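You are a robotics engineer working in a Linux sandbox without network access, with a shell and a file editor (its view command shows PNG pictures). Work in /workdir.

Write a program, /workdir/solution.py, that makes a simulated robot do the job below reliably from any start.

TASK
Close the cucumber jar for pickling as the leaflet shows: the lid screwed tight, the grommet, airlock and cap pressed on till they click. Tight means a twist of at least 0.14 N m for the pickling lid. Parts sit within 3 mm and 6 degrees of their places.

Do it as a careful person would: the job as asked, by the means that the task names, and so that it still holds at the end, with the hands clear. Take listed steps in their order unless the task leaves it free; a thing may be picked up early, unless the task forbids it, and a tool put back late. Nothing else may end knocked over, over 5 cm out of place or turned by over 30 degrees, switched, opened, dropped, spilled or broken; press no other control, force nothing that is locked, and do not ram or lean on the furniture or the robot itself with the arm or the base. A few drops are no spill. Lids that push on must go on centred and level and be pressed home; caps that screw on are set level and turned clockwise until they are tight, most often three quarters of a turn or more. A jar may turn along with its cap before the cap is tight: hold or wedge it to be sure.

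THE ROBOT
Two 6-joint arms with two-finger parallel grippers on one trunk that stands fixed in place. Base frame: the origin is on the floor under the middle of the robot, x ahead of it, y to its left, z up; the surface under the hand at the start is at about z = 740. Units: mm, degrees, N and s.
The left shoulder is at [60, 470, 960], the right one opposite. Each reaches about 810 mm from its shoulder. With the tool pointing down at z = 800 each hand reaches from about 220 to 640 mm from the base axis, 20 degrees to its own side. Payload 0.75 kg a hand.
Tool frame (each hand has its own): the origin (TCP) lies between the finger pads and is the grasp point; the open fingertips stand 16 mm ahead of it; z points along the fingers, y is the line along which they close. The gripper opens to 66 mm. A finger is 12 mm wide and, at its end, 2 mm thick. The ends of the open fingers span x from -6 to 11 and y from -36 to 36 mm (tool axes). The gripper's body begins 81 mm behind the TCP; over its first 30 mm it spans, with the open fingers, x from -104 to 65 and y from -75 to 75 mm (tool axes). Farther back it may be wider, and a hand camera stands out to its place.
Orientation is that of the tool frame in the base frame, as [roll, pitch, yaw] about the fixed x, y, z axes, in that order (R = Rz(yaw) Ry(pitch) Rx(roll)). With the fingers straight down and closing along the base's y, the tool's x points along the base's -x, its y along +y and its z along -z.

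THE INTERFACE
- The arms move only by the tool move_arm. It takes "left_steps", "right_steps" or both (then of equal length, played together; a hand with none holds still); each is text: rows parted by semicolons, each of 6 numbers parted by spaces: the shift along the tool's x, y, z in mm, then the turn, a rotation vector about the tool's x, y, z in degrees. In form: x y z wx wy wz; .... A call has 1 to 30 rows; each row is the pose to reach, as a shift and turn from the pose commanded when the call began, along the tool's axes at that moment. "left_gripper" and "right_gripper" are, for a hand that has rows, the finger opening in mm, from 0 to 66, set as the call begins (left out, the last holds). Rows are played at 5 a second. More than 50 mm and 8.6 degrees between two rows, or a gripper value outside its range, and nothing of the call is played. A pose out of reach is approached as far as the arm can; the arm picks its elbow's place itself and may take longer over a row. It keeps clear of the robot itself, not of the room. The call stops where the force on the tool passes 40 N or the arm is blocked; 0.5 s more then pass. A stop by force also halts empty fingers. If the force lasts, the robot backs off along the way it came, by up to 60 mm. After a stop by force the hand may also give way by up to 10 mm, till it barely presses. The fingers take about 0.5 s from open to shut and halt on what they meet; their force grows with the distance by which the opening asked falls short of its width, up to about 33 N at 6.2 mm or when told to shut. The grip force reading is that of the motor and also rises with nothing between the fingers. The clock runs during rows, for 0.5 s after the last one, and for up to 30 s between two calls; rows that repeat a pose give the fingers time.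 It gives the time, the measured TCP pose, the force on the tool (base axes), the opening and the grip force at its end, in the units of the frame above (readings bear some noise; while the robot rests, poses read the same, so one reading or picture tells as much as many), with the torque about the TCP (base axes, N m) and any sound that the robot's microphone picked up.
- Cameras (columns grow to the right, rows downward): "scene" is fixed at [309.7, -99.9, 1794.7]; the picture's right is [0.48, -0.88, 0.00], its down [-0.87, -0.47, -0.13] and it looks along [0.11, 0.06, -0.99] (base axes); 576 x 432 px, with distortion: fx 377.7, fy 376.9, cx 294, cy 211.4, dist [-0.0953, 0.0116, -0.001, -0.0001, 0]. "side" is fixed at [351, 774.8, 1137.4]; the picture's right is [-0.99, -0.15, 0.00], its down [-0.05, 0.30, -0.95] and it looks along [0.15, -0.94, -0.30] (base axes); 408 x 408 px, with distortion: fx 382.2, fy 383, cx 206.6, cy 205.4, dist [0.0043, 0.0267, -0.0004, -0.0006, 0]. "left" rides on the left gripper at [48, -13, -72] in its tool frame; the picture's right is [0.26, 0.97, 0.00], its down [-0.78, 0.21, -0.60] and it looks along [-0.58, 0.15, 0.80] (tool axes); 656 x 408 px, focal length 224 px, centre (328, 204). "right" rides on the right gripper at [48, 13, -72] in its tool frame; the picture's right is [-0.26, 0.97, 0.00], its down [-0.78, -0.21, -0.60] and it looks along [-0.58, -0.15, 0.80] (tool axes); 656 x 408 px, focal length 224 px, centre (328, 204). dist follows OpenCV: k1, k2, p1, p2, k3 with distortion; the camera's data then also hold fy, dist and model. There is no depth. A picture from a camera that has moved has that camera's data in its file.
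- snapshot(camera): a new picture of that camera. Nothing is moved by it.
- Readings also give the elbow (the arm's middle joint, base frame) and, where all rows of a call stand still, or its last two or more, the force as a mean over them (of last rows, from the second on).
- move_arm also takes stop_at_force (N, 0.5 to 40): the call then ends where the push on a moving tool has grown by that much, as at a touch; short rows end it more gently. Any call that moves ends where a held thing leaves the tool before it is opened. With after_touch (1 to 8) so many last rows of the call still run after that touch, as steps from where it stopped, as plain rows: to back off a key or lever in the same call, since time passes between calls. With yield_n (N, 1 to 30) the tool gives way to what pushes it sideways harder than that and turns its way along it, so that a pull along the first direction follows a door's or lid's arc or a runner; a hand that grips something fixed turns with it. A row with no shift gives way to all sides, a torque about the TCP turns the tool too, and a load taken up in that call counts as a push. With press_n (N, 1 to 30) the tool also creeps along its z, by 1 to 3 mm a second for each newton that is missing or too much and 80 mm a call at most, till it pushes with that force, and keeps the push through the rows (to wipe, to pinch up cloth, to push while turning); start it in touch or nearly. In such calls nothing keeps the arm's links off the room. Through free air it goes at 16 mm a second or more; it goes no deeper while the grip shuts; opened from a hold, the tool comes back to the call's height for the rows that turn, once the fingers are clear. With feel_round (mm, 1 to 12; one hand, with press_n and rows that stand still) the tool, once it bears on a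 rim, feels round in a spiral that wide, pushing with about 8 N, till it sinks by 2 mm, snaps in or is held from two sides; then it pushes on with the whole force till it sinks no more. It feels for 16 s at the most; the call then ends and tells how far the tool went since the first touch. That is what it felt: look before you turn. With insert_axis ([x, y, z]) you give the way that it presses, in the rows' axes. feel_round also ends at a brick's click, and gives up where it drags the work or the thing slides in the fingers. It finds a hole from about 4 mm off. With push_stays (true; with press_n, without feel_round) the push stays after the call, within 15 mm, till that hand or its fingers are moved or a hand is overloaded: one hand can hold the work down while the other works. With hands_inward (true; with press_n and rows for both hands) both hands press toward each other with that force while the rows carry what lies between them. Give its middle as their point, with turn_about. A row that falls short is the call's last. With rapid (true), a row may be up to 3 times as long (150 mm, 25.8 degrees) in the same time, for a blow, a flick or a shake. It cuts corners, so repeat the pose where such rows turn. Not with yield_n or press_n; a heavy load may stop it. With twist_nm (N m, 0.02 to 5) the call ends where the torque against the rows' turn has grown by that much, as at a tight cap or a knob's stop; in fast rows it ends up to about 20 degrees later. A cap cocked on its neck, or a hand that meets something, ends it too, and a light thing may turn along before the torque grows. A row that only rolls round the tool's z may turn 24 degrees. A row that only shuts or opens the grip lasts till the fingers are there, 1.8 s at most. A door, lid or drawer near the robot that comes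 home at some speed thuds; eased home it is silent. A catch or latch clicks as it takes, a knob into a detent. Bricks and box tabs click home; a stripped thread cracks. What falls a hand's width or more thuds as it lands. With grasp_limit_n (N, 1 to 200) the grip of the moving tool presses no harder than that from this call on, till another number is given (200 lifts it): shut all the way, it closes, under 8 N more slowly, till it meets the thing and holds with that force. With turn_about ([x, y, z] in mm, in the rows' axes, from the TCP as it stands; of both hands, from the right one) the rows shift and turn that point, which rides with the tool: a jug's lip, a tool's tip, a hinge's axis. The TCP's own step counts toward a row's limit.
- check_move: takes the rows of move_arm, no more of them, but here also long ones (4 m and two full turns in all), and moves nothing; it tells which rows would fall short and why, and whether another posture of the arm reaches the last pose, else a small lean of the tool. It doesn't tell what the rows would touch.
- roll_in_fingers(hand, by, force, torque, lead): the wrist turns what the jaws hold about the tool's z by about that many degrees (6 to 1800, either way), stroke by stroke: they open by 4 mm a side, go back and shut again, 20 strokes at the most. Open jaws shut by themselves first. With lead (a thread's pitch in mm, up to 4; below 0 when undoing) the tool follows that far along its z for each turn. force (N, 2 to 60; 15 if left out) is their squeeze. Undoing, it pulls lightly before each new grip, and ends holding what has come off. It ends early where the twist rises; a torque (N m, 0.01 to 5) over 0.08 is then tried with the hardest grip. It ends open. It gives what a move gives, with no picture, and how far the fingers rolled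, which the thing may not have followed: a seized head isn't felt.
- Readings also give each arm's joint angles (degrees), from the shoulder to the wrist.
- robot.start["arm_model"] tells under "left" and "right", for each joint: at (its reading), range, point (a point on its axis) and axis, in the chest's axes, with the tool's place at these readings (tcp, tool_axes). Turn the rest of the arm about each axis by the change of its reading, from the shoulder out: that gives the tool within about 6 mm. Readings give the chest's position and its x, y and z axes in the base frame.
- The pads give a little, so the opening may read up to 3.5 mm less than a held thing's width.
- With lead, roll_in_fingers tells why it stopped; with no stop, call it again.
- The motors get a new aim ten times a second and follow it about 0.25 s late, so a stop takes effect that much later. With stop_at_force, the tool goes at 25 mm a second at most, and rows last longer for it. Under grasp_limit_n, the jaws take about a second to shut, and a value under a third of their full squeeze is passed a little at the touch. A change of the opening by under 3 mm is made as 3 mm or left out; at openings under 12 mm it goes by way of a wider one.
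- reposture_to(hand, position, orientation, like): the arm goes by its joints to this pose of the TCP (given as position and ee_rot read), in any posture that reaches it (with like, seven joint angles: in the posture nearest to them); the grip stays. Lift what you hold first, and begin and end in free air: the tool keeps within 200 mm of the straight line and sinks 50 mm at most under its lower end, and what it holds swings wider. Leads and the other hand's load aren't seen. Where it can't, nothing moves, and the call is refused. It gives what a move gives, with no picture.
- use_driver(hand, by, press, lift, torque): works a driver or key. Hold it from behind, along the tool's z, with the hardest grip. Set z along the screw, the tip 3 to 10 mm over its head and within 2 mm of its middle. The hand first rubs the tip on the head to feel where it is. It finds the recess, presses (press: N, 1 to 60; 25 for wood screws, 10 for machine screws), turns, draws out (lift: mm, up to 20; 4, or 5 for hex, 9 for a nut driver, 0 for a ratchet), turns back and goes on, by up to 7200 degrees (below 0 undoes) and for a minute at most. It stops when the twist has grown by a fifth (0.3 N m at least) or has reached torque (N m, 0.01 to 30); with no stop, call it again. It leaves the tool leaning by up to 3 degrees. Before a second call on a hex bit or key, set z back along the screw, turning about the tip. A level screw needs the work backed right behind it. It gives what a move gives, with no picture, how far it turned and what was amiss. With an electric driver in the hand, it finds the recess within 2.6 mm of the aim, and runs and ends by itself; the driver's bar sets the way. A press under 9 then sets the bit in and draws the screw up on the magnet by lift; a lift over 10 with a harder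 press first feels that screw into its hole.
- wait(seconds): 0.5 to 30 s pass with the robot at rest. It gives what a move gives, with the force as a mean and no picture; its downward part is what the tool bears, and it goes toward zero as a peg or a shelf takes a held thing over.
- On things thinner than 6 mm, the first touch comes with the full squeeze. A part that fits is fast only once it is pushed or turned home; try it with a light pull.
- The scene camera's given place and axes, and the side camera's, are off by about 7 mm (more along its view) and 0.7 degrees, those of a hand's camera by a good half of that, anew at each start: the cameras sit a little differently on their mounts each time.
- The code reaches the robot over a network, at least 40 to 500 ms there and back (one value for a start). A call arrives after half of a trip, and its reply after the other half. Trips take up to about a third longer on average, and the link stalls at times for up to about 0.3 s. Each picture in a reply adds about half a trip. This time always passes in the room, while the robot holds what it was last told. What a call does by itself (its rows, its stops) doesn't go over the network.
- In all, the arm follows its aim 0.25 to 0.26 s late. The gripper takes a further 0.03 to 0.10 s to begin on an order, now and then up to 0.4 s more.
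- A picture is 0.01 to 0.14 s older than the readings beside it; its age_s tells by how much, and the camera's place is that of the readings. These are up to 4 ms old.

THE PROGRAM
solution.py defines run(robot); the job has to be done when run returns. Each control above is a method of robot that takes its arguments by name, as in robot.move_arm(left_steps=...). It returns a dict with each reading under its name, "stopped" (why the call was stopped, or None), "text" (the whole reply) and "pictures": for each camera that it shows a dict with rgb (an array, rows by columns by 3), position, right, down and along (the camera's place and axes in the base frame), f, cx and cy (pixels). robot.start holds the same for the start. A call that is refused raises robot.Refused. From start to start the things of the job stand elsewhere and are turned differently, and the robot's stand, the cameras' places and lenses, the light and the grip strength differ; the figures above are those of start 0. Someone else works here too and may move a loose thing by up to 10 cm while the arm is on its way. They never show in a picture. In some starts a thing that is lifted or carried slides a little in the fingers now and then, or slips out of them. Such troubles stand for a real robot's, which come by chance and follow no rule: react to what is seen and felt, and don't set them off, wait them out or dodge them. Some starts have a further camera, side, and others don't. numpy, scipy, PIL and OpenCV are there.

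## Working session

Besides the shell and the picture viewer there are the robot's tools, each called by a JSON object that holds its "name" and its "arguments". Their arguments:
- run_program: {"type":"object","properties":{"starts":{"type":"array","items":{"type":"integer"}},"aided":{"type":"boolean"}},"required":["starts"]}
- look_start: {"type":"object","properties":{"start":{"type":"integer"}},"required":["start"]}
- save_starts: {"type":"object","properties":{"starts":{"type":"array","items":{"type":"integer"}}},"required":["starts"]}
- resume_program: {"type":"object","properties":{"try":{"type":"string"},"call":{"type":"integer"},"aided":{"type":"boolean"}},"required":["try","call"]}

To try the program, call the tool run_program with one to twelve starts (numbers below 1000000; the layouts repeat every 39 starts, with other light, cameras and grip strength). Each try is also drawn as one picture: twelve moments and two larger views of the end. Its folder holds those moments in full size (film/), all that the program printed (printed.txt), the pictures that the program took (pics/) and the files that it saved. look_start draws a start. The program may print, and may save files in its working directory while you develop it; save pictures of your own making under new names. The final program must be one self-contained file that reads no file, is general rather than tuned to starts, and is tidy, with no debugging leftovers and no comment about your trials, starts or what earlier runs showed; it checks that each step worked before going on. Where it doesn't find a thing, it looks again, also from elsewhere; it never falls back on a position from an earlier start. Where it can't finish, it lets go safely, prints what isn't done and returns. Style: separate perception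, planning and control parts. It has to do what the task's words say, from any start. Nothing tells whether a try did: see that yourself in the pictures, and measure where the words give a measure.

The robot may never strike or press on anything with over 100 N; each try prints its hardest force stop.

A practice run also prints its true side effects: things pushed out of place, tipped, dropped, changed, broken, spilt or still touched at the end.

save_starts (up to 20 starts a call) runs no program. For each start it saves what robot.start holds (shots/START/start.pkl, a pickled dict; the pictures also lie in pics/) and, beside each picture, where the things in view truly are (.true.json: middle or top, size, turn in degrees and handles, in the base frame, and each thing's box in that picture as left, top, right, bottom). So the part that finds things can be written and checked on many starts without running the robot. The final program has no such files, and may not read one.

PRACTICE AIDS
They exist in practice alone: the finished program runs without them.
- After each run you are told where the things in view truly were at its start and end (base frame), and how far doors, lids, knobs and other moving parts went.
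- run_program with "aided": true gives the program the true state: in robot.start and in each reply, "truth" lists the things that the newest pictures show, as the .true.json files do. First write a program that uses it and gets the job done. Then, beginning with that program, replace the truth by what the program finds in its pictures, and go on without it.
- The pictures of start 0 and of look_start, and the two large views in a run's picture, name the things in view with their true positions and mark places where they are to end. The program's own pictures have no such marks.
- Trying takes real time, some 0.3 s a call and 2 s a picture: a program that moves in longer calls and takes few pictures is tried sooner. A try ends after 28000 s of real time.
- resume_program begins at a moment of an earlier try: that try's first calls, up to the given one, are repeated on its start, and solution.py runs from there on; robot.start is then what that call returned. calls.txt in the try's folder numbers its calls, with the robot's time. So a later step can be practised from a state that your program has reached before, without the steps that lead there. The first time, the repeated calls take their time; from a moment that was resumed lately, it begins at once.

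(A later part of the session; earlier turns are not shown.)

```bash
cd /workdir && cat dev/src/00*.py dev/src/10_geometry.py dev/src/15_parts.py 2>/dev/null
```

```text
"""Closes the cucumber jar for pickling: press, weight, lid, grommet, airlock, float, cap.

The file has five parts: geometry, perception, planning, control and the job itself.
Lengths are in mm, angles in degrees, forces in N and torques in N m.
"""
from copy import copy
from dataclasses import dataclass, field, replace
from functools import cache
from itertools import product

import cv2
import numpy as np
from scipy.linalg import block_diag
from scipy.spatial.transform import Rotation

# =============================================================================================
# Geometry: rotations, the arms and the parts
# =============================================================================================

UP = np.array([0.0, 0.0, 1.0])
SIDES = {"left": -1, "right": 1}
JOINT_MIN = np.array([-175.0, -104.0, 2.0, -175.0, -105.0, -175.0])
JOINT_MAX = np.array([175.0, 70.0, 178.0, 175.0, 126.0, 175.0])
UPPER_ARM = np.array([60.0, 0.0, 300.0])
FOREARM = 300.0
WRIST_TO_TCP = 199.7


class Trouble(Exception):
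    """A step did not work out; the message says what was seen or felt."""


def unit(v):
    return v / np.maximum(np.linalg.norm(v, axis=-1, keepdims=True), 1e-9)


def turn(rotvec):
    return Rotation.from_rotvec(rotvec, degrees=True).as_matrix()


def rotvec_of(matrix):
    return Rotation.from_matrix(matrix).as_rotvec(degrees=True)


def about(axis, angle):
    """Rotation matrices about the x (0), y (1) or z (2) axis, for one angle or many."""
    a = np.radians(angle)
    i, j = (axis + 1) % 3, (axis + 2) % 3
    m = np.zeros(np.shape(a) + (3, 3))
    m[..., axis, axis] = 1.0
    m[..., i, i] = m[..., j, j] = np.cos(a)
    m[..., j, i] = np.sin(a)
    m[..., i, j] = -np.sin(a)
    return m


def frame_along(axis):
    """A rotation whose z is the given axis."""
    z = unit(np.asarray(axis, float))
    x = unit(np.cross([0.0, 1.0, 0.0] if abs(z[1]) < 0.9 else [1.0, 0.0, 0.0], z))
    return np.column_stack([x, np.cross(z, x), z])


def angle_between(a, b):
    return np.degrees(np.arccos(np.clip(np.sum(unit(a) * unit(b), axis=-1), -1, 1)))


def bearing(v):
    return np.degrees(np.arctan2(v[..., 1], v[..., 0]))


def hand_axes(heading, tilt):
    """Tool axes with a level closing line, the fingers leaning by tilt toward the heading."""
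    return about(2, heading) @ about(1, 180.0 - np.asarray(tilt, float))


def shoulder(side):
    return np.array([60.0, -470.0 * SIDES[side], 960.0])


def arm_chain(side, q):
    """Elbow, wrist, TCP and tool axes at the joint angles q (one set or many)."""
    s = SIDES[side]
    axes = about(2, s * q[..., 0]) @ about(1, q[..., 1])
    elbow = shoulder(side) + axes @ UPPER_ARM
    axes = axes @ about(1, q[..., 2])
    wrist = elbow + FOREARM * axes[..., 2]
    axes = axes @ about(2, s * q[..., 3]) @ about(1, q[..., 4]) @ about(2, s * q[..., 5])
    return elbow, wrist, wrist + WRIST_TO_TCP * axes[..., 2], axes


def arm_joints(side, tcp, axes):
    """Joint angles, elbow up and wrist bent forward, for tool poses; NaN where out of reach."""
    s = SIDES[side]
    wrist = tcp - WRIST_TO_TCP * axes[..., 2] - shoulder(side)
    upper = np.linalg.norm(UPPER_ARM)
    crank = np.degrees(np.arctan2(UPPER_ARM[0], UPPER_ARM[2]))
    cosine = (np.sum(wrist**2, axis=-1) - upper**2 - FOREARM**2) / (2 * upper * FOREARM)
    bend = np.arccos(np.where(np.abs(cosine) <= 1, cosine, np.nan))
    lean = np.arctan2(np.hypot(wrist[..., 0], wrist[..., 1]), wrist[..., 2])
    lean = lean - np.arctan2(FOREARM * np.sin(bend), upper + FOREARM * np.cos(bend))
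    waist, lift, elbow = bearing(wrist), np.degrees(lean) - crank, np.degrees(bend) + crank
    m = np.swapaxes(about(2, waist) @ about(1, lift + elbow), -1, -2) @ axes
    roll = np.degrees(np.arctan2(m[..., 1, 2], m[..., 0, 2]))
    pitch = np.degrees(np.arccos(np.clip(m[..., 2, 2], -1, 1)))
    spin = np.degrees(np.arctan2(m[..., 2, 1], -m[..., 2, 0]))
    return np.stack([s * waist, lift, elbow, s * roll, pitch, s * spin], axis=-1)


def arm_jacobian(side, q, point=(0.0, 0.0, 0.0)):
    """Shift (mm) of a point of the tool and turn (degrees) of the tool, per degree of each joint."""
    _, _, tcp, axes = arm_chain(side, q + np.vstack([np.zeros(6), 1e-3 * np.eye(6)]))
    places = tcp + axes @ np.asarray(point, float)
    return 1e3 * np.hstack([places[1:] - places[0], rotvec_of(axes[1:] @ axes[0].T)]).T

TABLE_Z = 740.0


@dataclass(frozen=True)
class Shape:
    """A round part: its section as (radius, height) corners, and the range of its colour.

    The colour is given against the table's wood, as lowest and highest values of
    log(red / green), log(blue / green) and log(green). Rings are further circles that show
    as edges; of a clear part only they and the flanks do.
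    """
    name: str
    profile: tuple
    colour: tuple
    rings: tuple = ()
    clear: bool = False

    @property
    def radius(self):
        return max(r for r, _ in self.profile)

    @property
    def height(self):
        return max(z for _, z in self.profile)


WOOD_COLOUR = ((-0.15, -0.2, -1.0), (0.15, 0.24, 0.5))
WHITE_COLOUR = ((-0.42, 0.26, 0.25), (-0.2, 0.55, 1.2))
JAR = Shape("jar", ((0, 0), (47, 0), (47, 125), (41.5, 148), (41.5, 165), (38, 165),
                    (38, 121), (0, 121)),
            ((-0.55, -0.25, -0.9), (-0.22, 0.24, 0.25)),
            rings=((38, 165), (41.5, 165), (43.5, 126.5)), clear=True)
PRESS = Shape("press", ((0, 0), (36, 0), (36, 3), (6.7, 3), (6.7, 36), (5, 38.5), (0, 38.5)),
              ((-1.4, -0.45, -1.0), (-0.58, 0.22, 0.7)))
WEIGHT = Shape("weight", ((7.3, 0), (34, 0), (34, 13.3), (14.7, 13.3), (14.7, 33.7), (7.3, 33.7)),
               ((-0.9, 0.35, -0.8), (-0.45, 0.7, 0.9)))
LID = Shape("lid", ((8.1, 0), (46.4, 0), (46.4, 17.2), (20.5, 17.2), (20.5, 35.5), (8.1, 35.5)),
            ((-0.42, 0.26, 0.1), (-0.2, 0.55, 1.2)))
GROMMET = Shape("grommet", ((5.3, 0), (7.5, 0), (7.5, 8.5), (12.9, 8.5), (12.9, 16.3), (5.3, 16.3)),
                ((-0.45, 0.2, -2.6), (-0.05, 0.65, -0.6)))
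AIRLOCK = Shape("airlock", ((0, 0), (3.2, 0), (4.2, 2), (4.2, 17.5), (16.5, 30.5), (16.5, 92.3),
                            (14.5, 92.3), (14.5, 31.5), (0, 31.5)),
                ((-0.42, 0.22, -0.4), (-0.15, 0.52, 0.42)), rings=((16.8, 59.6), (16.8, 60.9)))
FLOAT = Shape("float", ((0, 0), (11.3, 0), (11.3, 41), (0, 41)),
              ((-0.4, -1.8, -0.7), (0.1, -0.32, 1.0)))
CAP = Shape("cap", ((0, 0), (19.5, 0), (19.5, 11.6), (0, 11.6)),
            ((0.22, 0.1, -1.3), (1.3, 0.6, 0.6)))
BLOCK = Shape("block", ((0, 0), (35, 0), (35, 28), (0, 28)),
              ((-0.27, -0.03, 0.3), (-0.08, 0.2, 0.9)))
PARTS = (PRESS, WEIGHT, LID, GROMMET, AIRLOCK, FLOAT, CAP)


@dataclass(frozen=True)
class Thing:
    """A part in a pose: the middle of its underside and the direction of its axis."""
    shape: Shape
    foot: np.ndarray
    axis: np.ndarray = field(default_factory=UP.copy)

    def at(self, height):
        return self.foot + height * self.axis

    @property
    def middle(self):
        return self.at(self.shape.height / 2)

    def moved(self, shift):
        return replace(self, foot=self.foot + shift)

    def carried(self, place, axes):
        """This thing, given in a frame with that place and those axes, in the outer frame."""
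        return Thing(self.shape, place + axes @ self.foot, axes @ self.axis)

    def seen_from(self, place, axes):
        return self.carried(-place @ axes, axes.T)

    def points(self, radius, height, angle):
        local = np.stack(np.broadcast_arrays(radius * np.cos(angle), radius * np.sin(angle),
                                             height), axis=-1)
        return self.foot + local @ frame_along(self.axis).T

    def hull(self, count=12):
        """Points round each corner of the section."""
        radius, height = np.array(self.shape.profile, float).T[:, :, None]
        return self.points(radius, height, np.linspace(0, 2 * np.pi, count, endpoint=False))


def level_axes(count, lean=90.0):
    return list(about(2, np.arange(count) * 360.0 / count) @ about(1, lean)[:, 2])


def resting(shape, xy, axis=UP):
    """The part on the table, its middle over xy."""
    thing = Thing(shape, -axis * shape.height / 2, axis)
    return thing.moved(np.r_[xy[0], xy[1], TABLE_Z - thing.hull(72)[..., 2].min()])
```

```bash
cd /workdir && cat dev/src/20_perception.py
```

```text
# =============================================================================================
# Perception: pictures, outlines and the calibration of the arms
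# =============================================================================================

# Edges of a finger in the tool frame, y counted outward from its pad, and a hull round it.
FINGER_EDGES = np.array([[16.02, 16.65, -20.0], [7.99, 0.66, 18.51], [-2.04, 0.26, 17.51],
                         [-23.34, 5.92, -45.0]])
FINGER_HULL = np.vstack([FINGER_EDGES, [[18, 20, -24], [20, 34, -28], [22, 44, -45], [22, 6, -50],
                                        [-24, 6, -75], [0, 60, -60]]])
TABLE_GRID = np.stack(np.meshgrid(np.arange(160.0, 780, 4), np.arange(-620.0, 540, 4), [0.0]),
                      axis=-1).reshape(-1, 3)


def gauss_newton(errors, start, mean, stiffness, scale, rounds=2):
    """Robust least squares with a Gaussian prior; errors(x) has one row per measurement."""
    x = np.array(start, float)
    for _ in range(rounds):
        error = errors(x)
        slope = np.stack([errors(x + 1e-3 * step) - error for step in np.eye(len(x))], -1) * 1e3
        weight = 1 / np.sqrt(1 + np.sum(error**2, axis=1, keepdims=True) / scale**2)
        slope = (slope * weight[..., None]).reshape(-1, len(x))
        information = slope.T @ slope
        x -= np.linalg.solve(information + stiffness,
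                             slope.T @ (error * weight).ravel() + stiffness @ (x - mean))
    return x, information


def hand_camera(side):
    """The nominal place and axes of a hand's camera in its tool frame."""
    s = SIDES[side]
    along = unit(np.array([-0.5767, -0.1528 * s, 0.8025]))
    down = unit(np.cross(along, [-0.256 * s, 0.9667, 0.0]))
    return np.array([48.2, 12.8 * s, -72.1]), np.column_stack([np.cross(down, along), down, along])


def both_fingers(points, opening):
    points = points + [0.0, opening / 2, 0.0]
    return np.stack([points, points * [1, -1, 1]])


def sample(image, pixels):
    grid = pixels.reshape(-1, pixels.shape[-2], 2).astype(np.float32)
    parts = [cv2.remap(image, part, None, cv2.INTER_LINEAR, borderMode=cv2.BORDER_CONSTANT)
             for part in np.array_split(grid, len(grid) // 30000 + 1)]
    return np.concatenate(parts).reshape(pixels.shape[:-1] + image.shape[2:])


class View:
    """A picture and where it was taken from; Rig.aim puts in the calibrated pose."""

    def __init__(self, camera, picture, opening=None):
        self.camera, self.opening = camera, opening
        self.image = cv2.GaussianBlur(picture["rgb"].astype(np.float32), (0, 0), 0.6)
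        given = np.column_stack([picture["right"], picture["down"], picture["along"]])
        self.given_axes = self.axes = Rotation.from_matrix(given).as_matrix()
        self.given_place = self.place = np.array(picture["position"], float)
        self.given_focal = self.focal = np.array([picture["f"], picture.get("fy", picture["f"])])
        self.centre = np.array([picture["cx"], picture["cy"]]) - 0.5
        self.distortion = picture.get("dist")
        self.wood, self.free, self.cache = None, None, {}
        if camera in SIDES:
            place, axes = hand_camera(camera)
            tool = self.given_axes @ axes.T
            self.q = arm_joints(camera, self.given_place - tool @ place, tool)

    def project(self, points):
        local = (points - self.place) @ self.axes
        flat = np.clip(local[..., :2] / np.maximum(local[..., 2:], 1.0), -20, 20)
        if self.distortion is not None:
            squared = np.minimum(np.sum(flat**2, axis=-1, keepdims=True), 1.5)
            flat = flat * (1 + self.distortion[0] * squared + self.distortion[1] * squared**2)
        return flat * self.focal + self.centre

    def pixel_size(self, point):
        return max((point - self.place) @ self.axes[:, 2], 20.0) / self.focal[0]

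    def tones(self):
        red, green, blue = cv2.split(np.log(self.image + 12))
        return np.dstack([red - green, blue - green, green])

    def likeness(self, colour):
        """For each pixel, how well it fits a range of colour, from 0 to 1."""
        if colour not in self.cache:
            if "tones" not in self.cache:
                self.cache["tones"] = self.tones() - self.wood
            low, high = np.float32(colour)
            tones = self.cache["tones"]
            excess = (tones - np.clip(tones, low, high)) / np.float32([0.04, 0.05, 0.12])
            self.cache[colour] = np.exp(-0.5 * np.einsum("ijk,ijk->ij", excess, excess))
        return self.cache[colour]

    def paint(self, mask, points):
        """Blanks the convex outline of some points in a mask."""
        if np.min((points - self.place) @ self.axes[:, 2]) > 1:
            hull = cv2.convexHull(np.round(self.project(points)).astype(np.int32))
            cv2.fillConvexPoly(mask, hull, 0)

    def free_of(self, things):
        """The mask of what neither the fingers nor these things hide."""
        mask = self.free.copy()
        for thing in things:
            rings = thing.hull(24)
            for pair in zip(rings, rings[1:]):
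                self.paint(mask, np.vstack(pair))
        return cv2.erode(mask, np.ones((5, 5)), borderValue=0)

    def edges(self, points, tangents, reach):
        """The edge nearest to each point, within reach pixels: its pixel, normal and strength."""
        pixels = self.project(points)
        along = unit(self.project(points + 0.5 * tangents) - pixels)
        normals = along[:, ::-1] * [1, -1]
        offsets = np.arange(-reach - 1, reach + 1.01, 0.5)
        line = pixels[:, None] + normals[:, None] * offsets[:, None]
        colours = sum(sample(self.image, line + k * along[:, None]) for k in (-1, 0, 1)) / 3
        slope = np.linalg.norm(colours[:, 2:] - colours[:, :-2], axis=2)
        before, here, after, offsets = slope[:, :-2], slope[:, 1:-1], slope[:, 2:], offsets[2:-2]
        peaks = (here >= before) & (here >= after) & (here > 3)
        best = np.argmax(peaks * here * np.exp(-0.5 * (offsets / reach)**2), axis=1)
        before, here, after = (a[np.arange(len(best)), best] for a in (before, here, after))
        finer = np.clip(0.25 * (before - after) / np.minimum(before - 2 * here + after, -1e-6), -.3, .3)
        found = pixels + normals * (offsets[best] + finer)[:, None]
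        return found, normals, peaks.any(axis=1) * np.minimum(here / 15, 1)


def wood_tone(views):
    """The table's colour as one camera shows it; other colours are judged against it."""
    tones = np.vstack([view.tones()[::4, ::4].reshape(-1, 3) for view in views])
    woody = (np.abs(tones[:, 0] - 0.4) < 0.26) & (np.abs(tones[:, 1] + 0.55) < 0.3)
    return np.median(tones[woody], axis=0)


def outline(thing, eye, spacing):
    """Points and tangents of the edges that show from the eye, and which of them are contours."""
    shape = thing.shape
    local = (eye - thing.foot) @ frame_along(thing.axis)
    distance, facing = np.hypot(local[0], local[1]), np.arctan2(local[1], local[0])
    corners = np.array(shape.profile, float)
    runs = np.roll(corners, -1, axis=0) - corners
    normals = unit(runs[:, ::-1] * [1, -1])
    rows = []

    def circle(radius):
        return np.linspace(0, 2 * np.pi, int(np.clip(2 * np.pi * radius / spacing, 16, 90)), False)

    for i, (radius, height) in enumerate(corners):
        if radius > 0 and not shape.clear:
            angle = circle(radius)
            first, second = (n[0] * (distance * np.cos(angle) - radius) + n[1] * (local[2] - height)
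                             > 0 for n in (normals[i - 1], normals[i]))
            shows = first | second if runs[i] @ normals[i - 1] < 0 else first & second
            rows += [(radius, height, a, 0, 0, c) for a, c in zip(angle[shows], (first ^ second)[shows])]
        if normals[i, 0] > 0.3:
            cosine = (radius - normals[i, 1] / normals[i, 0] * (local[2] - height)) / max(distance, 1e-6)
            count = int(min(np.linalg.norm(runs[i]) / spacing, 30)) if abs(cosine) < 1 else 0
            rows += [(*(corners[i] + runs[i] * (k + 0.5) / count), sign * np.arccos(cosine), *runs[i], 1)
                     for k in range(count) for sign in (-1, 1)]
    for radius, height in shape.rings:
        rows += [(radius, height, a, 0, 0, 1) for a in circle(radius)]
    radius, height, angle, outward, upward, contour = np.array(rows, float).T
    angle = angle + facing
    points = thing.points(radius, height, angle)
    onward = thing.points(radius + 1e-3 * outward, height + 1e-3 * upward,
                          angle + 1e-3 * ((outward == 0) & (upward == 0)))
    shows = np.ones(len(points), bool) if shape.clear else ~hides(thing, points, eye)
    return points[shows], unit(onward - points)[shows], contour[shows] > 0


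def hides(thing, points, eye):
    """Whether the thing itself lies between each of its points and the eye."""
    shape = thing.shape
    section = np.zeros((int(shape.height * 4) + 9, int(shape.radius * 4) + 9), np.float32)
    cv2.fillPoly(section, [np.round(np.array(shape.profile) * 4 + [0, 4]).astype(np.int32)], 1)
    steps = np.arange(1, np.hypot(shape.height, 2 * shape.radius), 1.2)[:, None]
    rays = (points - thing.foot)[:, None] + unit(eye - points)[:, None] * steps
    height = rays @ thing.axis
    radius = np.sqrt(np.maximum(np.sum(rays**2, axis=-1) - height**2, 0))
    inside = sample(cv2.erode(section, np.ones((3, 3))), np.stack([radius, height + 1], -1) * 4)
    return inside.max(axis=1) > 0.5


def skin(thing):
    """Points spread evenly just inside the part's surface."""
    corners = np.array(thing.shape.profile, float)
    area = np.linalg.norm(np.diff(corners, axis=0), axis=1) * (corners[1:, 0] + corners[:-1, 0])
    share = np.r_[0, np.cumsum(area + 1e-6)] / area.sum()
    where = (np.arange(40) + 0.5) / 40
    radius, height = (np.interp(where, share, column) for column in corners.T)
    return thing.points(0.85 * radius, height, 2.4 * np.arange(40))


def surround(thing):
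    """A level ring of points a little outside the part."""
    hull = thing.hull().reshape(-1, 3) - thing.middle
    angle = np.linspace(0, 2 * np.pi, 20, endpoint=False)
    ways = np.column_stack([np.cos(angle), np.sin(angle), 0 * angle])
    support = hull[np.argmax(hull @ ways.T, axis=0)] * [1, 1, 0]
    return thing.middle + support + ways * (7 + 0.3 * np.ptp(hull[:, 2]))


def table_scores(view, thing, shifts):
    """How well the part, shifted over the table, fits the colours of a view; NaN where unseen."""
    def mean(points, *colours):
        pixels = view.project(points + shifts[:, None])
        free = sample(view.free, pixels)
        total = np.where(free.mean(axis=1) > 0.6, free.sum(axis=1), np.nan)
        return [np.sum(free * sample(view.likeness(c), pixels), axis=1) / total for c in colours]

    inside, = mean(skin(thing), thing.shape.colour)
    alike, wood = mean(surround(thing), thing.shape.colour, WOOD_COLOUR)
    return inside * np.minimum(wood / 0.45, 1) - alike


def search_table(views, shape, axes=(UP,), taken=()):
    """The part's best pose on the table by its colour in the views, and the mean score there."""
    start = resting(shape, (0, 0), axes[0])
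    votes, voters = np.zeros((2, len(TABLE_GRID)))
    for view in views:
        pixels = view.project(start.middle + TABLE_GRID)[:, None]
        width = int(shape.radius / view.pixel_size(np.array([400, 0, TABLE_Z]))) // 2 * 2 + 3
        patches = cv2.blur(view.likeness(shape.colour), (min(width, 31),) * 2)
        near_wood = cv2.blur(view.likeness(WOOD_COLOUR), (min(4 * width, 99),) * 2) > 0.15
        votes += sample(patches * near_wood * view.free, pixels)[:, 0]
        voters += sample(view.free, pixels)[:, 0]
    hopeful = votes > 0.25 * voters + 0.03 * len(views)
    for other in taken:
        hopeful &= np.linalg.norm((TABLE_GRID - other.middle)[:, :2], axis=1) > other.shape.radius
    shifts = TABLE_GRID[hopeful]
    best = (None, 0.0)
    for axis in axes if len(shifts) else ():
        thing = resting(shape, (0, 0), axis)
        scores = np.array([table_scores(view, thing, shifts) for view in views])
        scores = np.nansum(scores, axis=0) / (np.isfinite(scores).sum(axis=0) + 0.1 * len(views))
        if scores.max() > best[1]:
            best = (thing.moved(shifts[np.argmax(scores)]), scores.max())
    return best


@dataclass(frozen=True)
class Fit:
    """A part's pose as one view shows it."""
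    thing: Thing
    support: float             # share of the visible contour that lies on an edge
    visible: float             # share of the contour that is in sight
    colour: float              # share of the visible body that has the part's colour
    information: np.ndarray    # of the middle's place, from the edges alone

    @property
    def good(self):
        return self.support > 0.55 and self.visible > 0.3 and self.colour > 0.3


def displaced(points, middle, moves):
    """Points shifted and turned about a middle, by one move (mm, degrees) or each of many."""
    turns = np.swapaxes(turn(moves[..., 3:]), -1, -2)
    return middle + moves[..., None, :3] + (points - middle) @ turns


def fit_outline(view, guess, spread, cover=()):
    """Fits a part's outline to a view; each row of spread is one likely error of the guess."""
    free = view.free_of(cover)
    pixel = view.pixel_size(guess.middle)
    colour = view.likeness(guess.shape.colour)

    def posed(x):
        move = x @ spread
        foot, tip = displaced(np.array([guess.foot, guess.at(1.0)]), guess.middle, move)
        return Thing(guess.shape, foot, tip - foot)

    def in_sight(points):
        return sample(free, view.project(points)[None])[0] > 0.9

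    def merits(thing, moves, reach):
        points, tangents, contour = outline(thing, view.place, max(3 * pixel, 2))
        points, tangents = points[contour], tangents[contour]
        across = unit(view.project(points + tangents) - view.project(points))[:, ::-1] * [reach, -reach]
        pixels = view.project(displaced(points, thing.middle, moves))
        contrast = np.linalg.norm(sample(view.image, pixels + across) - sample(view.image, pixels - across), axis=-1)
        merit = np.minimum(contrast / (10 + 8 * reach), 1)
        if not guess.shape.clear:
            merit += np.abs(sample(colour, pixels + across) - sample(colour, pixels - across))
        body = view.project(displaced(skin(thing), thing.middle, moves))
        seen, body_seen = sample(free, pixels), sample(free, body)
        return (np.sum(seen * merit, axis=1) / (seen.sum(axis=1) + 5)
                + min(reach / 3, 1) * np.sum(body_seen * sample(colour, body), axis=1) / (body_seen.sum(axis=1) + 5))

    x, random = np.zeros(len(spread)), np.random.default_rng(0)
    doubt = np.linalg.norm(spread[:, :3], axis=1).max() / pixel
    breadth = 1.5
    for reach in [r for r in (12, 6, 3, 1.5) if r < 0.7 * doubt] + [0.8, 0.8]:
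        steps = random.normal(size=(300, len(x))) * np.linspace(0, 1, 300)[:, None]**0.5 * breadth
        merit = merits(posed(x), steps @ spread, reach) - 0.005 * np.sum((x + steps)**2, axis=1)
        x, breadth = x + steps[np.argsort(merit)[-3:]].mean(axis=0), min(0.6 * breadth, 2 * reach / doubt)

    for reach in (1, 1) if guess.shape.clear else (2.5, 1.5, 1.5):
        thing = posed(x)
        points, tangents, contour = outline(thing, view.place, 2.5 * pixel)
        sight = in_sight(points)
        found, normals, strength = view.edges(points, tangents, reach)
        weight = sight * strength * np.where(contour, 1, 0.5)
        weight *= 3 / np.sqrt(max(weight.sum() / 25, 1))

        def errors(move):
            miss = view.project(displaced(points, thing.middle, move)) - found
            return (weight * np.sum(miss * normals, axis=1))[:, None]

        step, _ = gauss_newton(lambda d: errors(d @ spread), 0 * x, -x, np.eye(len(x)), 0.3 * reach * weight.max() + 1e-6)
        x = x + step
    _, information = gauss_newton(errors, step @ spread, 0, np.eye(6), 0.5 * weight.max() + 1e-6, 1)
    close = np.abs(errors(step @ spread)[:, 0]) < 0.9 * weight
    body = view.project(skin(posed(x)))[None]
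    return Fit(posed(x), np.sum(close * contour * np.minimum(2 * strength, 1)) / max(np.sum(sight & contour), 8),
               np.mean(sight[contour]), np.sum(sample(colour * free, body)) / max(np.sum(sample(free, body)), 3),
               information[:3, :3])


def spread_of(level=0.0, height=0.0, lean=0.0, heading=0.0):
    """Likely errors of a pose in the room, in mm and degrees."""
    rows = np.diag([level, level, height, lean, lean, heading]).astype(float)
    return rows[rows.any(axis=1)]


@dataclass
class Sighting:
    """Where a camera saw a landmark, in the camera's own frame."""
    view: View
    landmark: int
    point: np.ndarray
    root: np.ndarray           # turns an error of the point into units of its scatter


class Rig:
    """What is known of the errors of the arms and cameras, refined by every sighting.

    Each camera has 16 values: 6 joint offsets, the shift of its arm's base, the shift and turn
    on its mount, and the error of its focal length in percent.
    """
    HAND_DOUBT = np.array([0.8, 0.35, 0.35, 2.5, 2.5, 2.5, 6, 6, 4, 3.3, 3.3, 3.3, .3, .3, .3, .4])
    FIXED_DOUBT = np.array([1e-3] * 9 + [9, 9, 9, 0.7, 0.7, 0.7, 0.5])

    def __init__(self):
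        doubts = {"left": self.HAND_DOUBT, "right": self.HAND_DOUBT, "scene": self.FIXED_DOUBT}
        self.values = {camera: np.zeros(16) for camera in doubts}
        self.priors = {camera: (np.zeros(16), np.diag(doubt**-2.0)) for camera, doubt in doubts.items()}
        self.wood, self.landmarks, self.sightings = {}, [], []

    def chain(self, side, q):
        """The true elbow, wrist, TCP and tool axes at these readings."""
        *points, axes = arm_chain(side, q + self.values[side][:6])
        return *(point + self.values[side][6:9] for point in points), axes

    def tool(self, side, q):
        return self.chain(side, q)[2:]

    def joints(self, side, tcp, axes):
        """The readings at which the tool truly has this pose."""
        return arm_joints(side, tcp - self.values[side][6:9], axes) - self.values[side][:6]

    def mount(self, side, values=None):
        values = self.values[side] if values is None else values
        place, axes = hand_camera(side)
        return place + values[9:12], turn(values[12:15]) @ axes

    def camera_poses(self, views, values):
        camera = views[0].camera
        if camera not in SIDES:
            return (np.array([view.given_place for view in views]) + values[9:12],
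                    turn(values[12:15]) @ np.array([view.given_axes for view in views]))
        _, _, tcp, tool = arm_chain(camera, np.array([view.q for view in views]) + values[:6])
        place, axes = self.mount(camera, values)
        return tcp + values[6:9] + tool @ place, tool @ axes

    def aim(self, view):
        """Gives a view its calibrated pose, its reference colour and the mask of the fingers."""
        values = self.values[view.camera]
        (view.place,), (view.axes,) = self.camera_poses([view], values)
        view.focal = view.given_focal * (1 + values[15] / 100)
        view.wood = self.wood[view.camera]
        view.free = np.ones(view.image.shape[:2], np.float32)
        if view.camera in SIDES:
            tcp, axes = self.tool(view.camera, view.q)
            for hull in both_fingers(FINGER_HULL, view.opening):
                view.paint(view.free, tcp + hull @ axes.T)
        return view

    def learn_mount(self, views):
        """Finds how a hand's camera sits on its mount from the edges of the open fingers."""
        side, view = views[0].camera, copy(views[0])
        view.image = np.mean([v.image for v in views], axis=0)
        runs = np.diff(FINGER_EDGES, axis=0)
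        picks = [(i, t) for i, line in enumerate(((.1, .93, 20), (.25, .75, 8), (.06, .9, 26)))
                 for t in np.linspace(*line)]
        points = both_fingers(np.array([FINGER_EDGES[i] + t * runs[i] for i, t in picks]), view.opening)
        tangents = both_fingers(unit(runs[[i for i, _ in picks]]), 0)
        points, tangents = points.reshape(-1, 3), tangents.reshape(-1, 3)

        def pixels(values):
            view.place, view.axes = self.mount(side, values)
            view.focal = view.given_focal * (1 + values[15] / 100)
            return view.project(points)

        values = np.zeros(16)
        outward = unit(pixels(values) - view.project(points + tangents))[:, ::-1] * [-1, 1]
        outward *= np.repeat([2.5, -2.5], len(picks))[:, None]
        shifts = np.stack(np.meshgrid(*[np.arange(-11.0, 12)] * 2, np.arange(-10.5, 11, 1.5)), -1).reshape(-1, 1, 3)
        light, trial = np.log(view.image.max(axis=2) + 20), view.project(points - shifts)
        steps = sample(light, trial + outward) - sample(light, trial - outward)
        values[9:12] = shifts[np.argmax(np.abs(steps.mean(axis=1))), 0]
        mean, stiffness = self.priors[side]
        for reach in (5, 3, 2, 2):
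            pixels(values)
            found, normals, strength = view.edges(points, tangents, reach)
            values, information = gauss_newton(
                lambda x: (1.5 * strength * np.sum((pixels(x) - found) * normals, axis=1))[:, None],
                values, mean, stiffness, reach / 3)
        self.values[side], self.priors[side] = values, (values, stiffness + information)

    def add_landmark(self, point):
        self.landmarks.append(np.array(point, float))
        return len(self.landmarks) - 1

    def add_sighting(self, view, landmark, thing, information=None):
        ray = thing.middle - view.place
        pixel = view.pixel_size(thing.middle)
        along = np.outer(unit(ray), unit(ray))
        depth = 0.5 + 0.4 * pixel * np.linalg.norm(ray) / thing.shape.radius
        if information is None:
            scatter = (2 + pixel)**2 * np.eye(3) + (0.2 * np.linalg.norm(ray))**2 * along
        else:
            scatter = np.linalg.inv(information + 1e-4 * np.eye(3)) + (0.2 + 0.2 * pixel)**2 * np.eye(3) + depth**2 * along
        root = np.linalg.cholesky(np.linalg.inv(view.axes.T @ scatter @ view.axes)).T
        point = ray @ view.axes * np.r_[view.focal / view.given_focal, 1]
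        self.sightings.append(Sighting(view, landmark, point, root))

    def adjust(self, scales=(2.5,)):
        """Refits the errors and the landmarks to all sightings; returns each one's misfit."""
        cameras = list(self.values)
        groups = [[s for s in self.sightings if s.view.camera == camera] for camera in cameras]
        heights = np.array(self.landmarks)[:, 2]
        size = 16 * len(cameras)

        def errors(x):
            marks, rows = np.column_stack([x[size:].reshape(-1, 2), heights]), []
            for group, values in zip(groups, x[:size].reshape(-1, 16)):
                if group:
                    places, axes = self.camera_poses([s.view for s in group], values)
                    local = np.einsum("ni,nij->nj", marks[[s.landmark for s in group]] - places, axes)
                    local[:, :2] *= 1 + values[15] / 100
                    rows.append(np.einsum("nij,nj->ni", [s.root for s in group], local - [s.point for s in group]))
            return np.vstack(rows)

        marks = np.array(self.landmarks)[:, :2].ravel()
        x = np.concatenate([*self.values.values(), marks])
        mean = np.concatenate([*(self.priors[camera][0] for camera in cameras), marks])
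        stiffness = block_diag(*(self.priors[camera][1] for camera in cameras), 1e-4 * np.eye(len(marks)))
        for scale in scales:
            x, _ = gauss_newton(errors, x, mean, stiffness, scale)
        self.values = dict(zip(cameras, x[:size].reshape(-1, 16)))
        self.landmarks = list(np.column_stack([x[size:].reshape(-1, 2), heights]))
        return np.linalg.norm(errors(x), axis=1)
```

```bash
cd /workdir && cat dev/src/25_world.py dev/src/30_planning.py
```

```text
@dataclass(frozen=True)
class Leaflet:
    """The leaflet's foot line on the table: its middle and the way that the sheet leans."""
    foot: np.ndarray
    away: np.ndarray
    half_width: float


def find_leaflet(view, things):
    grid = np.stack(np.meshgrid(np.arange(380.0, 900, 4), np.arange(-520.0, 520, 4), [TABLE_Z]),
                    axis=-1)[:, :, 0]
    white = sample(view.likeness(WHITE_COLOUR) * view.free_of(things), view.project(grid)) > 0.3
    white = cv2.morphologyEx(white.astype(np.uint8), cv2.MORPH_OPEN, np.ones((3, 3)))
    white = cv2.morphologyEx(white, cv2.MORPH_CLOSE, np.ones((5, 5)))
    count, labels, stats, _ = cv2.connectedComponentsWithStats(white)
    if count < 2 or stats[1:, cv2.CC_STAT_AREA].max() < 400:
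        return None
    cells = grid[labels == 1 + np.argmax(stats[1:, cv2.CC_STAT_AREA])]

    def front(away):
        return cells[cells @ away < np.percentile(cells @ away, 0.3) + 20]

    away = max(about(2, np.arange(-40.0, 41))[:, :, 0], key=lambda way: len(front(way)))
    across = np.cross(UP, away)
    low, high = np.percentile(front(away) @ across, [0, 100])
    foot = away * np.min(front(away) @ away) + across * (low + high) / 2 + TABLE_Z * UP
    return Leaflet(foot, away, max((high - low) / 2, 210.0))


class World:
    """Where the things are: those on the table, and the stack of parts in and on the jar."""

    GUIDES = (PRESS, WEIGHT, LID, FLOAT, CAP)

    def __init__(self):
        self.rig = Rig()
        self.things, self.marks, self.stack, self.leaflet = {}, {}, [JAR], None

    def others(self, *shapes):
        return [thing for shape, thing in self.things.items() if shape not in shapes]

    def put(self, thing):
        """Records a new pose; earlier sightings of the part no longer tell where it is."""
        self.things[thing.shape] = thing
        self.marks.pop(thing.shape, None)

    def remove(self, shape):
        self.things.pop(shape, None)
        self.marks.pop(shape, None)

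    def calibrate(self, views):
        """Learns the rig's errors from the fingers and from the parts of the plainest colours."""
        rig = self.rig
        for camera in rig.values:
            own = [view for view in views if view.camera == camera]
            rig.wood[camera] = wood_tone(own)
            if camera in SIDES:
                rig.learn_mount(own)
        for view in views:
            rig.aim(view)
        for shape in self.GUIDES:
            found = [(view, *search_table([view], shape)) for view in views]
            found = [each for each in found if each[2] > 0.45]
            if len(found) < 2:
                continue
            middles = np.array([thing.middle for _, thing, _ in found])
            votes = np.exp(-(np.linalg.norm(middles - middles[:, None], axis=2) / 80)**2)
            votes = max(votes * [score**2 for _, _, score in found], key=np.sum)
            self.things[shape] = resting(shape, votes @ middles / votes.sum())
            self.marks[shape] = rig.add_landmark(self.things[shape].middle)
            for (view, thing, _), vote in zip(found, votes):
                if vote > 0.05:
                    rig.add_sighting(view, self.marks[shape], thing)
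        if len(self.marks) < 3:
            raise Trouble("too few parts are in sight to calibrate the cameras")
        self.adjust(views, (20, 8, 3))
        for doubt in (4.0, 1.5):
            rig.sightings = []
            for view in views:
                self.sight(view, self.marks, doubt)
            self.adjust(views)

    def adjust(self, views, scales=(2.5,)):
        self.rig.adjust(scales)
        for shape, mark in self.marks.items():
            thing = self.things[shape]
            self.things[shape] = thing.moved(self.rig.landmarks[mark] - thing.middle)
        for view in views:
            self.rig.aim(view)

    def cover(self, view, thing, held=None):
        """The things that may hide part of this one in a view."""
        def nearer(other):
            if thing.shape in self.stack and other.shape in self.stack:
                return self.stack.index(other.shape) > self.stack.index(thing.shape)
            return (np.linalg.norm((other.middle - view.place)[:2])
                    < np.linalg.norm((thing.middle - view.place)[:2]))

        cover = [other for other in self.others(thing.shape) if nearer(other)]
        return cover + ([held.carried(*self.rig.tool(view.camera, view.q))] if held else [])

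    def fit(self, view, thing, spread, held=None):
        """The part's outline fitted in a view, or None if it is out of sight there."""
        cover = self.cover(view, thing, held)
        if np.mean(sample(view.free_of(cover), view.project(skin(thing))[None])) < 0.25:
            return None
        return fit_outline(view, thing, spread, cover)

    def sight(self, view, shapes, doubt, held=None):
        """Adds what a view shows of the landmarks to the calibration."""
        for shape in shapes:
            fit = self.fit(view, self.things[shape], spread_of(doubt, doubt), held)
            if fit and fit.good:
                self.rig.add_sighting(view, self.marks[shape], fit.thing, fit.information)

    def search(self, shape, views, axes):
        """Looks for a part anywhere on the table and records it; tells whether it was found."""
        thing, score = search_table(views, shape, axes, self.others(shape))
        if score < 0.3:
            return False
        if shape is not BLOCK:
            lying = abs(thing.axis[2]) < 0.95
            guesses = [thing]
            if lying and abs(thing.axis[2]) < 0.05:
                guesses.append(resting(shape, 2 * skin(thing).mean(axis=0) - thing.middle, -thing.axis))
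            spread = spread_of(4, 0.5, 0, 8 * lying)
            fits = max(([fit for view in views for fit in [self.fit(view, guess, spread)] if fit]
                        for guess in guesses), key=lambda fits: sum(fit.support**2 for fit in fits))
            fits = [fit.thing for fit in fits if fit.good]
            if not fits:
                return False
            thing = resting(shape, np.median([fit.middle for fit in fits], axis=0),
                            unit(np.median([fit.axis for fit in fits], axis=0)))
        self.put(thing)
        return True
# =============================================================================================
# Planning: grasps, clearances and routes
# =============================================================================================

@dataclass(frozen=True)
class Grip:
    """Where a part is taken: the radius and middle height of that zone, and how hard."""
    radius: float
    height: float
    floor: float               # the fingertips stay above this height of the part
    force: float
    margin: float              # gap between each open finger and the part

    @property
    def opening(self):
        return 2 * (self.radius + self.margin)


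GRIPS = {PRESS: Grip(6.7, 28, 17, 25, 6), WEIGHT: Grip(14.7, 26, 16, 30, 4),
         LID: Grip(20.5, 28, 20, 60, 7), GROMMET: Grip(12.9, 13.5, 9.8, 4, 6),
         AIRLOCK: Grip(16.5, 70, 50, 30, 8), FLOAT: Grip(11.3, 35, 30, 10, 4),
         CAP: Grip(19.5, 8, 3, 10, 6)}
FINGERTIP_X, FINGERTIP_Z = 2.5, 18.0
HOVER = 55.0
CLEARANCE = 6.0
TILTS = np.r_[np.arange(-48.0, 49, 6), np.arange(54.0, 127, 9), np.arange(-126.0, -53, 9)]
HEADINGS = np.arange(0.0, 360, 10)

# Balls (x, y, z, radius) that cover a finger, y outward from its pad, and the rest of the hand.
FINGER_BALLS = np.array([[0, 1.5, 16, 2], [6, 1.5, 16, 2], [-3, 3.5, 4, 4], [8, 3.5, 4, 4],
                         [-6, 6.5, -9, 6.5], [8, 6.5, -9, 6.5], [-8, 12, -25, 11], [10, 12, -25, 11],
                         [0, 18, -45, 22], [0, 22, -68, 24]], float)
HAND_BALLS = np.array([[0, -52, -100, 27], [0, -18, -100, 27], [0, 18, -100, 27], [0, 52, -100, 27],
                       [0, 0, -140, 42], [0, 0, -195, 42], [54, 0, -82, 28], [40, 0, -115, 25],
                       [-48, 0, -128, 30], [-78, -10, -128, 32], [-78, 10, -128, 32]], float)
STAND_FRONT, STAND_TOP, ARM_BASE_RADIUS, ARM_BASE_TOP = 178.0, 838.0, 75.0, 1010.0
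LEAFLET_HEIGHT, LEAFLET_DEPTH, LEAFLET_LEAN = 268.0, 200.0, np.radians(28.0)
FIELD_MARGIN = 80


@cache
def nearness_field(shape):
    """FIELD_MARGIN less the distance from the part, over radius and height in half mm."""
    size = 2 * (np.array([shape.height + 2 * FIELD_MARGIN, shape.radius + FIELD_MARGIN])).astype(int)
    outside = np.ones(size, np.uint8)
    cv2.fillPoly(outside, [np.round(2 * (np.array(shape.profile) + [0, FIELD_MARGIN])).astype(np.int32)], 0)
    return np.maximum(FIELD_MARGIN - cv2.distanceTransform(outside, cv2.DIST_L2, 5) / 2, 0)


def distance_to(thing, points):
    offset = points - thing.foot
    height = offset @ thing.axis
    radius = np.sqrt(np.maximum(np.sum(offset**2, axis=-1) - height**2, 0))
    cells = 2 * np.stack([radius, height + FIELD_MARGIN], axis=-1)
    return FIELD_MARGIN - sample(nearness_field(thing.shape), cells)


def held_pose(shape, tilt):
    """The part in the tool frame when the fingers lean by tilt against its axis."""
    grip = GRIPS[shape]
    sine, cosine = np.sin(np.radians(tilt)), np.cos(np.radians(tilt))
    room = grip.height - grip.floor - 5 * abs(sine)
    depth = np.clip(room / max(cosine, 0.01), 2.5, 10) if abs(tilt) < 50 else min(grip.radius, 9)
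    axis = np.array([-sine, 0.0, -cosine])
    return Thing(shape, np.array([FINGERTIP_X, 0, FINGERTIP_Z - depth]) - grip.height * axis, axis)


def pressed_pose(shape, axis):
    """The part in the tool frame, with this axis, when the fingertips touch the middle of its top."""
    tips = FINGER_EDGES[1:3] * [1, 0, 1]
    shares = np.exp(-tips @ axis)
    return Thing(shape, shares @ tips / shares.sum() - shape.height * axis, axis)


@dataclass(frozen=True)
class Stance:
    """A way to have a part between the fingers: the arm, the part in the tool frame, the heading."""
    side: str
    held: Thing
    heading: float
    cost: float = 0.0

    def tool(self, thing):
        axes = frame_along(thing.axis) @ about(2, self.heading) @ frame_along(self.held.axis).T
        return thing.foot - axes @ self.held.foot, axes


def awkwardness(q):
    """A cost of postures that grows near the limits, the stretched arm and the straight wrist."""
    allowed = np.all((q > JOINT_MIN + 6) & (q < JOINT_MAX - 6), axis=-1) & (q[..., 2] > 24) & (q[..., 4] > 13)
    cost = ((q[..., 3] / 70)**2 + (q[..., 5] / 110)**2 + (np.maximum(50 - q[..., 2], 0) / 20)**2
            + (np.maximum(35 - q[..., 4], 0) / 18)**2)
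    return np.where(allowed, cost, np.inf)


class Planner:
    """Finds stances, ways to bring a part to the jar, routes and places to look from."""

    def __init__(self, world):
        self.world, self.rig = world, world.rig

    def clearance(self, side, q, opening, load=None, close=(), things=None):
        """The least gap between arm, hand or load and the room at each set of joint angles.

        The fingers may come nearer to the table and to the shapes in close than to the rest.
        """
        elbow, wrist, tcp, axes = self.rig.chain(side, q)
        fingers = both_fingers(FINGER_BALLS[:, :3], opening).reshape(-1, 3)
        carried = load.hull(10).reshape(-1, 3) if load else np.zeros((0, 3))
        local = np.vstack([fingers, HAND_BALLS[:, :3], carried])
        forearm = [wrist + share * (elbow - wrist) for share in (0.2, 0.4, 0.7)]
        points = np.concatenate([tcp[:, None] + local @ np.swapaxes(axes, 1, 2), np.stack(forearm, 1)], 1)
        radii = np.r_[FINGER_BALLS[:, 3], FINGER_BALLS[:, 3], HAND_BALLS[:, 3], np.zeros(len(carried)), [38] * 3]
        grace = 5.5 * (np.arange(len(radii)) < len(fingers))
        x, y, z = np.moveaxis(points, -1, 0)
        gaps = [z - TABLE_Z + grace,
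                np.hypot(np.maximum(x - STAND_FRONT, 0), np.maximum(z - STAND_TOP, 0)),
                np.maximum(np.hypot(x - 60, np.abs(y) - 470) - ARM_BASE_RADIUS, z - ARM_BASE_TOP),
                np.maximum.reduce([740 - x, 380 - np.abs(y), z - 960]), 860 - x]
        leaflet = self.world.leaflet
        if leaflet:
            depth, across, height = np.moveaxis(
                (points - leaflet.foot) @ np.column_stack([leaflet.away, np.cross(UP, leaflet.away), UP]), -1, 0)
            gaps.append(np.maximum.reduce([
                height * np.sin(LEAFLET_LEAN) - depth * np.cos(LEAFLET_LEAN), height - LEAFLET_HEIGHT,
                np.abs(across) - leaflet.half_width, depth - LEAFLET_DEPTH]))
        for thing in self.world.others() if things is None else things:
            gaps.append(distance_to(thing, points) + grace * (thing.shape in close) - 12 * (thing.shape is BLOCK))
        return np.min(np.minimum.reduce(gaps) - radii, axis=1)

    def joints(self, stance, thing, rise=0.0):
        tcp, axes = stance.tool(thing)
        return self.rig.joints(stance.side, tcp + np.multiply.outer(rise, UP), axes)

    def heading_costs(self, side, held, thing, opening, rise, headings=HEADINGS):
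        """For each heading, the cost of coming straight down on the thing from rise above it."""
        stance = Stance(side, held, headings)
        levels = [self.joints(stance, thing, share * rise) for share in (0, 0.25, 0.6, 1)]
        costs = np.max([awkwardness(q) for q in levels], axis=0)
        costs[np.any(np.abs(levels[0] - levels[-1]) > 40, axis=1)] = np.inf
        open_ = np.isfinite(costs)
        if open_.any():
            things = self.world.others(thing.shape) + [thing]
            close = [thing.shape] + (self.world.stack if thing.foot[2] > TABLE_Z + 100 else [])
            gaps = self.clearance(side, np.vstack([q[open_] for q in levels]), opening, None, close, things)
            gaps = gaps.reshape(len(levels), -1).min(axis=0)
            costs[open_] += np.where(gaps > CLEARANCE, 4 / np.maximum(gaps - 4, 1), np.inf)
        return costs

    def stance(self, side, held, thing, rise=HOVER, opening=None):
        """The best heading for a part that is, or is to be, held in this way."""
        opening = GRIPS[thing.shape].opening if opening is None else opening
        costs = self.heading_costs(side, held, thing, opening, rise)
        return Stance(side, held, HEADINGS[np.argmin(costs)], costs.min())

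    def stances(self, thing, rise=HOVER):
        """The best stance for each arm and tilt; its cost is infinite where there is none."""
        lean = angle_between(thing.axis, UP)
        stances = []
        for side in SIDES:
            for tilt in TILTS:
                held = held_pose(thing.shape, tilt)
                if abs(abs(tilt) - lean) > (95 if thing.shape is AIRLOCK else 50):
                    stances.append(Stance(side, held, 0.0, np.inf))
                else:
                    stance = self.stance(side, held, thing, rise)
                    stances.append(replace(stance, cost=stance.cost + ((abs(tilt) - lean) / 30)**2))
        return stances

    def stroke(self, lid, side):
        """The stance to begin a clockwise stroke on the lid with, and the angle that it allows."""
        options = []
        for arm, tilt in product(SIDES, TILTS[np.abs(TILTS) < 50]):
            held = held_pose(LID, tilt)
            costs = self.heading_costs(arm, held, lid, GRIPS[LID].opening, 25)
            q = self.joints(Stance(arm, held, HEADINGS), lid)
            smooth = (np.abs(q - np.roll(q, 1, axis=0)).max(axis=1) < 25) & (np.roll(costs, 1) < 9)
            for start in np.flatnonzero(costs < 9):
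                steps = np.argmin(np.r_[smooth[start - np.arange(16)], False])
                if steps > 1:
                    mean = costs[start - np.arange(steps + 1)].mean()
                    cost = 30 / steps + (tilt / 20)**2 + 0.5 * mean + (arm != side)
                    options.append((Stance(arm, held, HEADINGS[start], cost), 10.0 * steps))
        if not options:
            raise Trouble("neither arm can turn the lid")
        return min(options, key=lambda option: option[0].cost)

    def free_spots(self, shape, count):
        """Places on the table, spread out and clear of everything, where a part can be set down."""
        grid = np.stack(np.meshgrid(np.arange(330.0, 580, 20), np.arange(-300.0, 301, 20)), -1).reshape(-1, 2)
        room = np.min([np.linalg.norm(grid - thing.middle[:2], axis=1)
                       - (70 if thing.shape in (JAR, BLOCK, AIRLOCK) else thing.shape.radius + 10)
                       for thing in self.world.others(shape)], axis=0)
        if self.world.leaflet:
            room = np.minimum(room, (self.world.leaflet.foot[:2] - grid) @ self.world.leaflet.away[:2] - 10)
        room -= max(shape.radius, shape.height / 2)
        merit = np.where(room > 8, np.minimum(room, 40) - 0.15 * np.linalg.norm(grid - [330, 0], axis=1), -np.inf)
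        spots = []
        while len(spots) < count and np.isfinite(merit.max()):
            spots.append(grid[np.argmax(merit)])
            merit[np.linalg.norm(grid - spots[-1], axis=1) < 55] = -np.inf
        return spots

    def first_leg(self, thing, goal, rise):
        """The grasp to take a part with and where to bring it: the goal, or a rest on the way."""
        def costs(stances):
            return np.array([stance.cost for stance in stances])

        picks, finish = self.stances(thing), costs(self.stances(goal, rise))
        direct = costs(picks) + finish
        if direct.min() < RELAY_COST + 2 * finish.min():
            return picks[np.argmin(direct)], goal
        axes = [] if thing.shape is AIRLOCK else [UP]
        spots = 8
        if thing.shape is AIRLOCK or thing.axis[2] < -0.5:
            axes, spots = axes + level_axes(6, lying_lean(thing.shape)), 4
        rests = [resting(thing.shape, spot, axis) for spot in self.free_spots(thing.shape, spots) for axis in axes]
        table = np.array([finish] + [costs(self.stances(rest)) for rest in rests])
        onward = np.r_[0.0, np.full(len(rests), np.inf)]
        for _ in range(2):
            best = np.min(table + onward[:, None], axis=0)
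            onward[1:] = RELAY_COST + np.min(table[1:] + best, axis=1)
        total = costs(picks) + table + onward[:, None]
        if not np.isfinite(total.min()):
            raise Trouble(f"no grasp brings the {thing.shape.name} to the jar")
        rest, pick = np.unravel_index(np.argmin(total), total.shape)
        return picks[pick], ([goal] + rests)[rest]

    def route(self, side, start, end, opening, load=None):
        """Joint angles to pass through on a clear way from start to end."""
        def raised(q):
            vias = [q]
            for lift in (9, 20, 34):
                for fold in (0, lift, 2 * lift):
                    vias.append(q + [0, -lift, fold, 0, 0, 0])
                    vias[-1][4] = np.clip(q[4] + (lift - fold) * np.cos(np.radians(q[3])), 15, 118)
            return [via for via in vias if via is q or np.isfinite(awkwardness(via))]

        ends = self.clearance(side, np.array([start, end]), opening, load)
        paths = [[a, b] for a in raised(start) for b in raised(end)]
        paths.sort(key=lambda path: np.abs(np.diff([start, *path, end], axis=0)).max(axis=1).sum())
        best, best_gap = None, -4.0
        for path in paths:
            corners = [start, *path, end]
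            q = np.vstack([np.linspace(a, b, int(np.abs(b - a).max() / 2) + 2) for a, b in zip(corners, corners[1:])])
            tcp = self.rig.tool(side, q)[0]
            wanted = np.minimum.reduce([np.full(len(q), 24.0)] + [
                gap - 2 + 0.15 * np.linalg.norm(tcp - tcp[i], axis=1) for gap, i in zip(ends, (0, -1))])
            gaps = self.clearance(side, q, opening, load)
            spare = np.min(gaps - wanted)
            if spare >= 0:
                return corners[1:]
            if spare > best_gap - 8 and gaps.min() > min(ends.min() - 1, 3) and (best is None or spare > best_gap):
                best, best_gap = corners[1:], spare
        if best is None:
            raise Trouble("there is no clear way for the arm")
        return best

    def outlook(self, side, q, target, view, opening, load=None):
        """Joint angles near q from which the hand's camera sees the target well.

        The view is any of that camera; it tells the lens and what the fingers and load hide.
        """
        tcp, axes = self.rig.tool(side, q)
        shifts = np.stack(np.meshgrid(*[np.arange(-150.0, 151, 25)] * 2, [0.0, 30, 70]), -1).reshape(-1, 3)
        view = copy(view)
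        view.q, view.opening = q, opening
        free = self.rig.aim(view).free_of([load.carried(tcp, axes)] if load else [])
        free = cv2.erode(free, np.ones((9, 9)), borderValue=0)
        marks = target.points(target.shape.radius, target.shape.height * np.array([[0.75], [1]]), np.arange(0, 6.2, 0.4))
        seen = sample(free, view.project(marks.reshape(-1, 3) - shifts[:, None])).mean(axis=1)
        slant = angle_between(view.place + shifts - target.at(target.shape.height), UP)
        options = self.rig.joints(side, tcp + shifts, axes)
        cost = (np.linalg.norm(shifts, axis=1) / 250 + 2 * np.maximum(0.8 - seen, 0) + np.maximum(slant - 35, 0) / 30
                + 0.05 * awkwardness(options) + (np.abs(options - q).max(axis=1) > 45))
        usable = np.isfinite(cost)
        if usable.any():
            here = self.clearance(side, q[None], opening, load)[0]
            cost[usable] += np.where(self.clearance(side, options[usable], opening, load) > min(here - 1, 18), 0, np.inf)
        cost[~usable] = np.inf
        return options[np.argmin(cost)] if np.isfinite(cost.min()) else q


RELAY_COST = 4.0


def lying_lean(shape):
    """The angle from upright at which a part comes to rest on its side."""
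    hull = cv2.convexHull(np.float32(shape.profile), clockwise=False)[:, 0]
    runs = np.roll(hull, -1, axis=0) - hull
    outward, upward = runs[np.argmax(runs[:, 1])]
    return 90 - np.degrees(np.arctan2(outward, upward))
```

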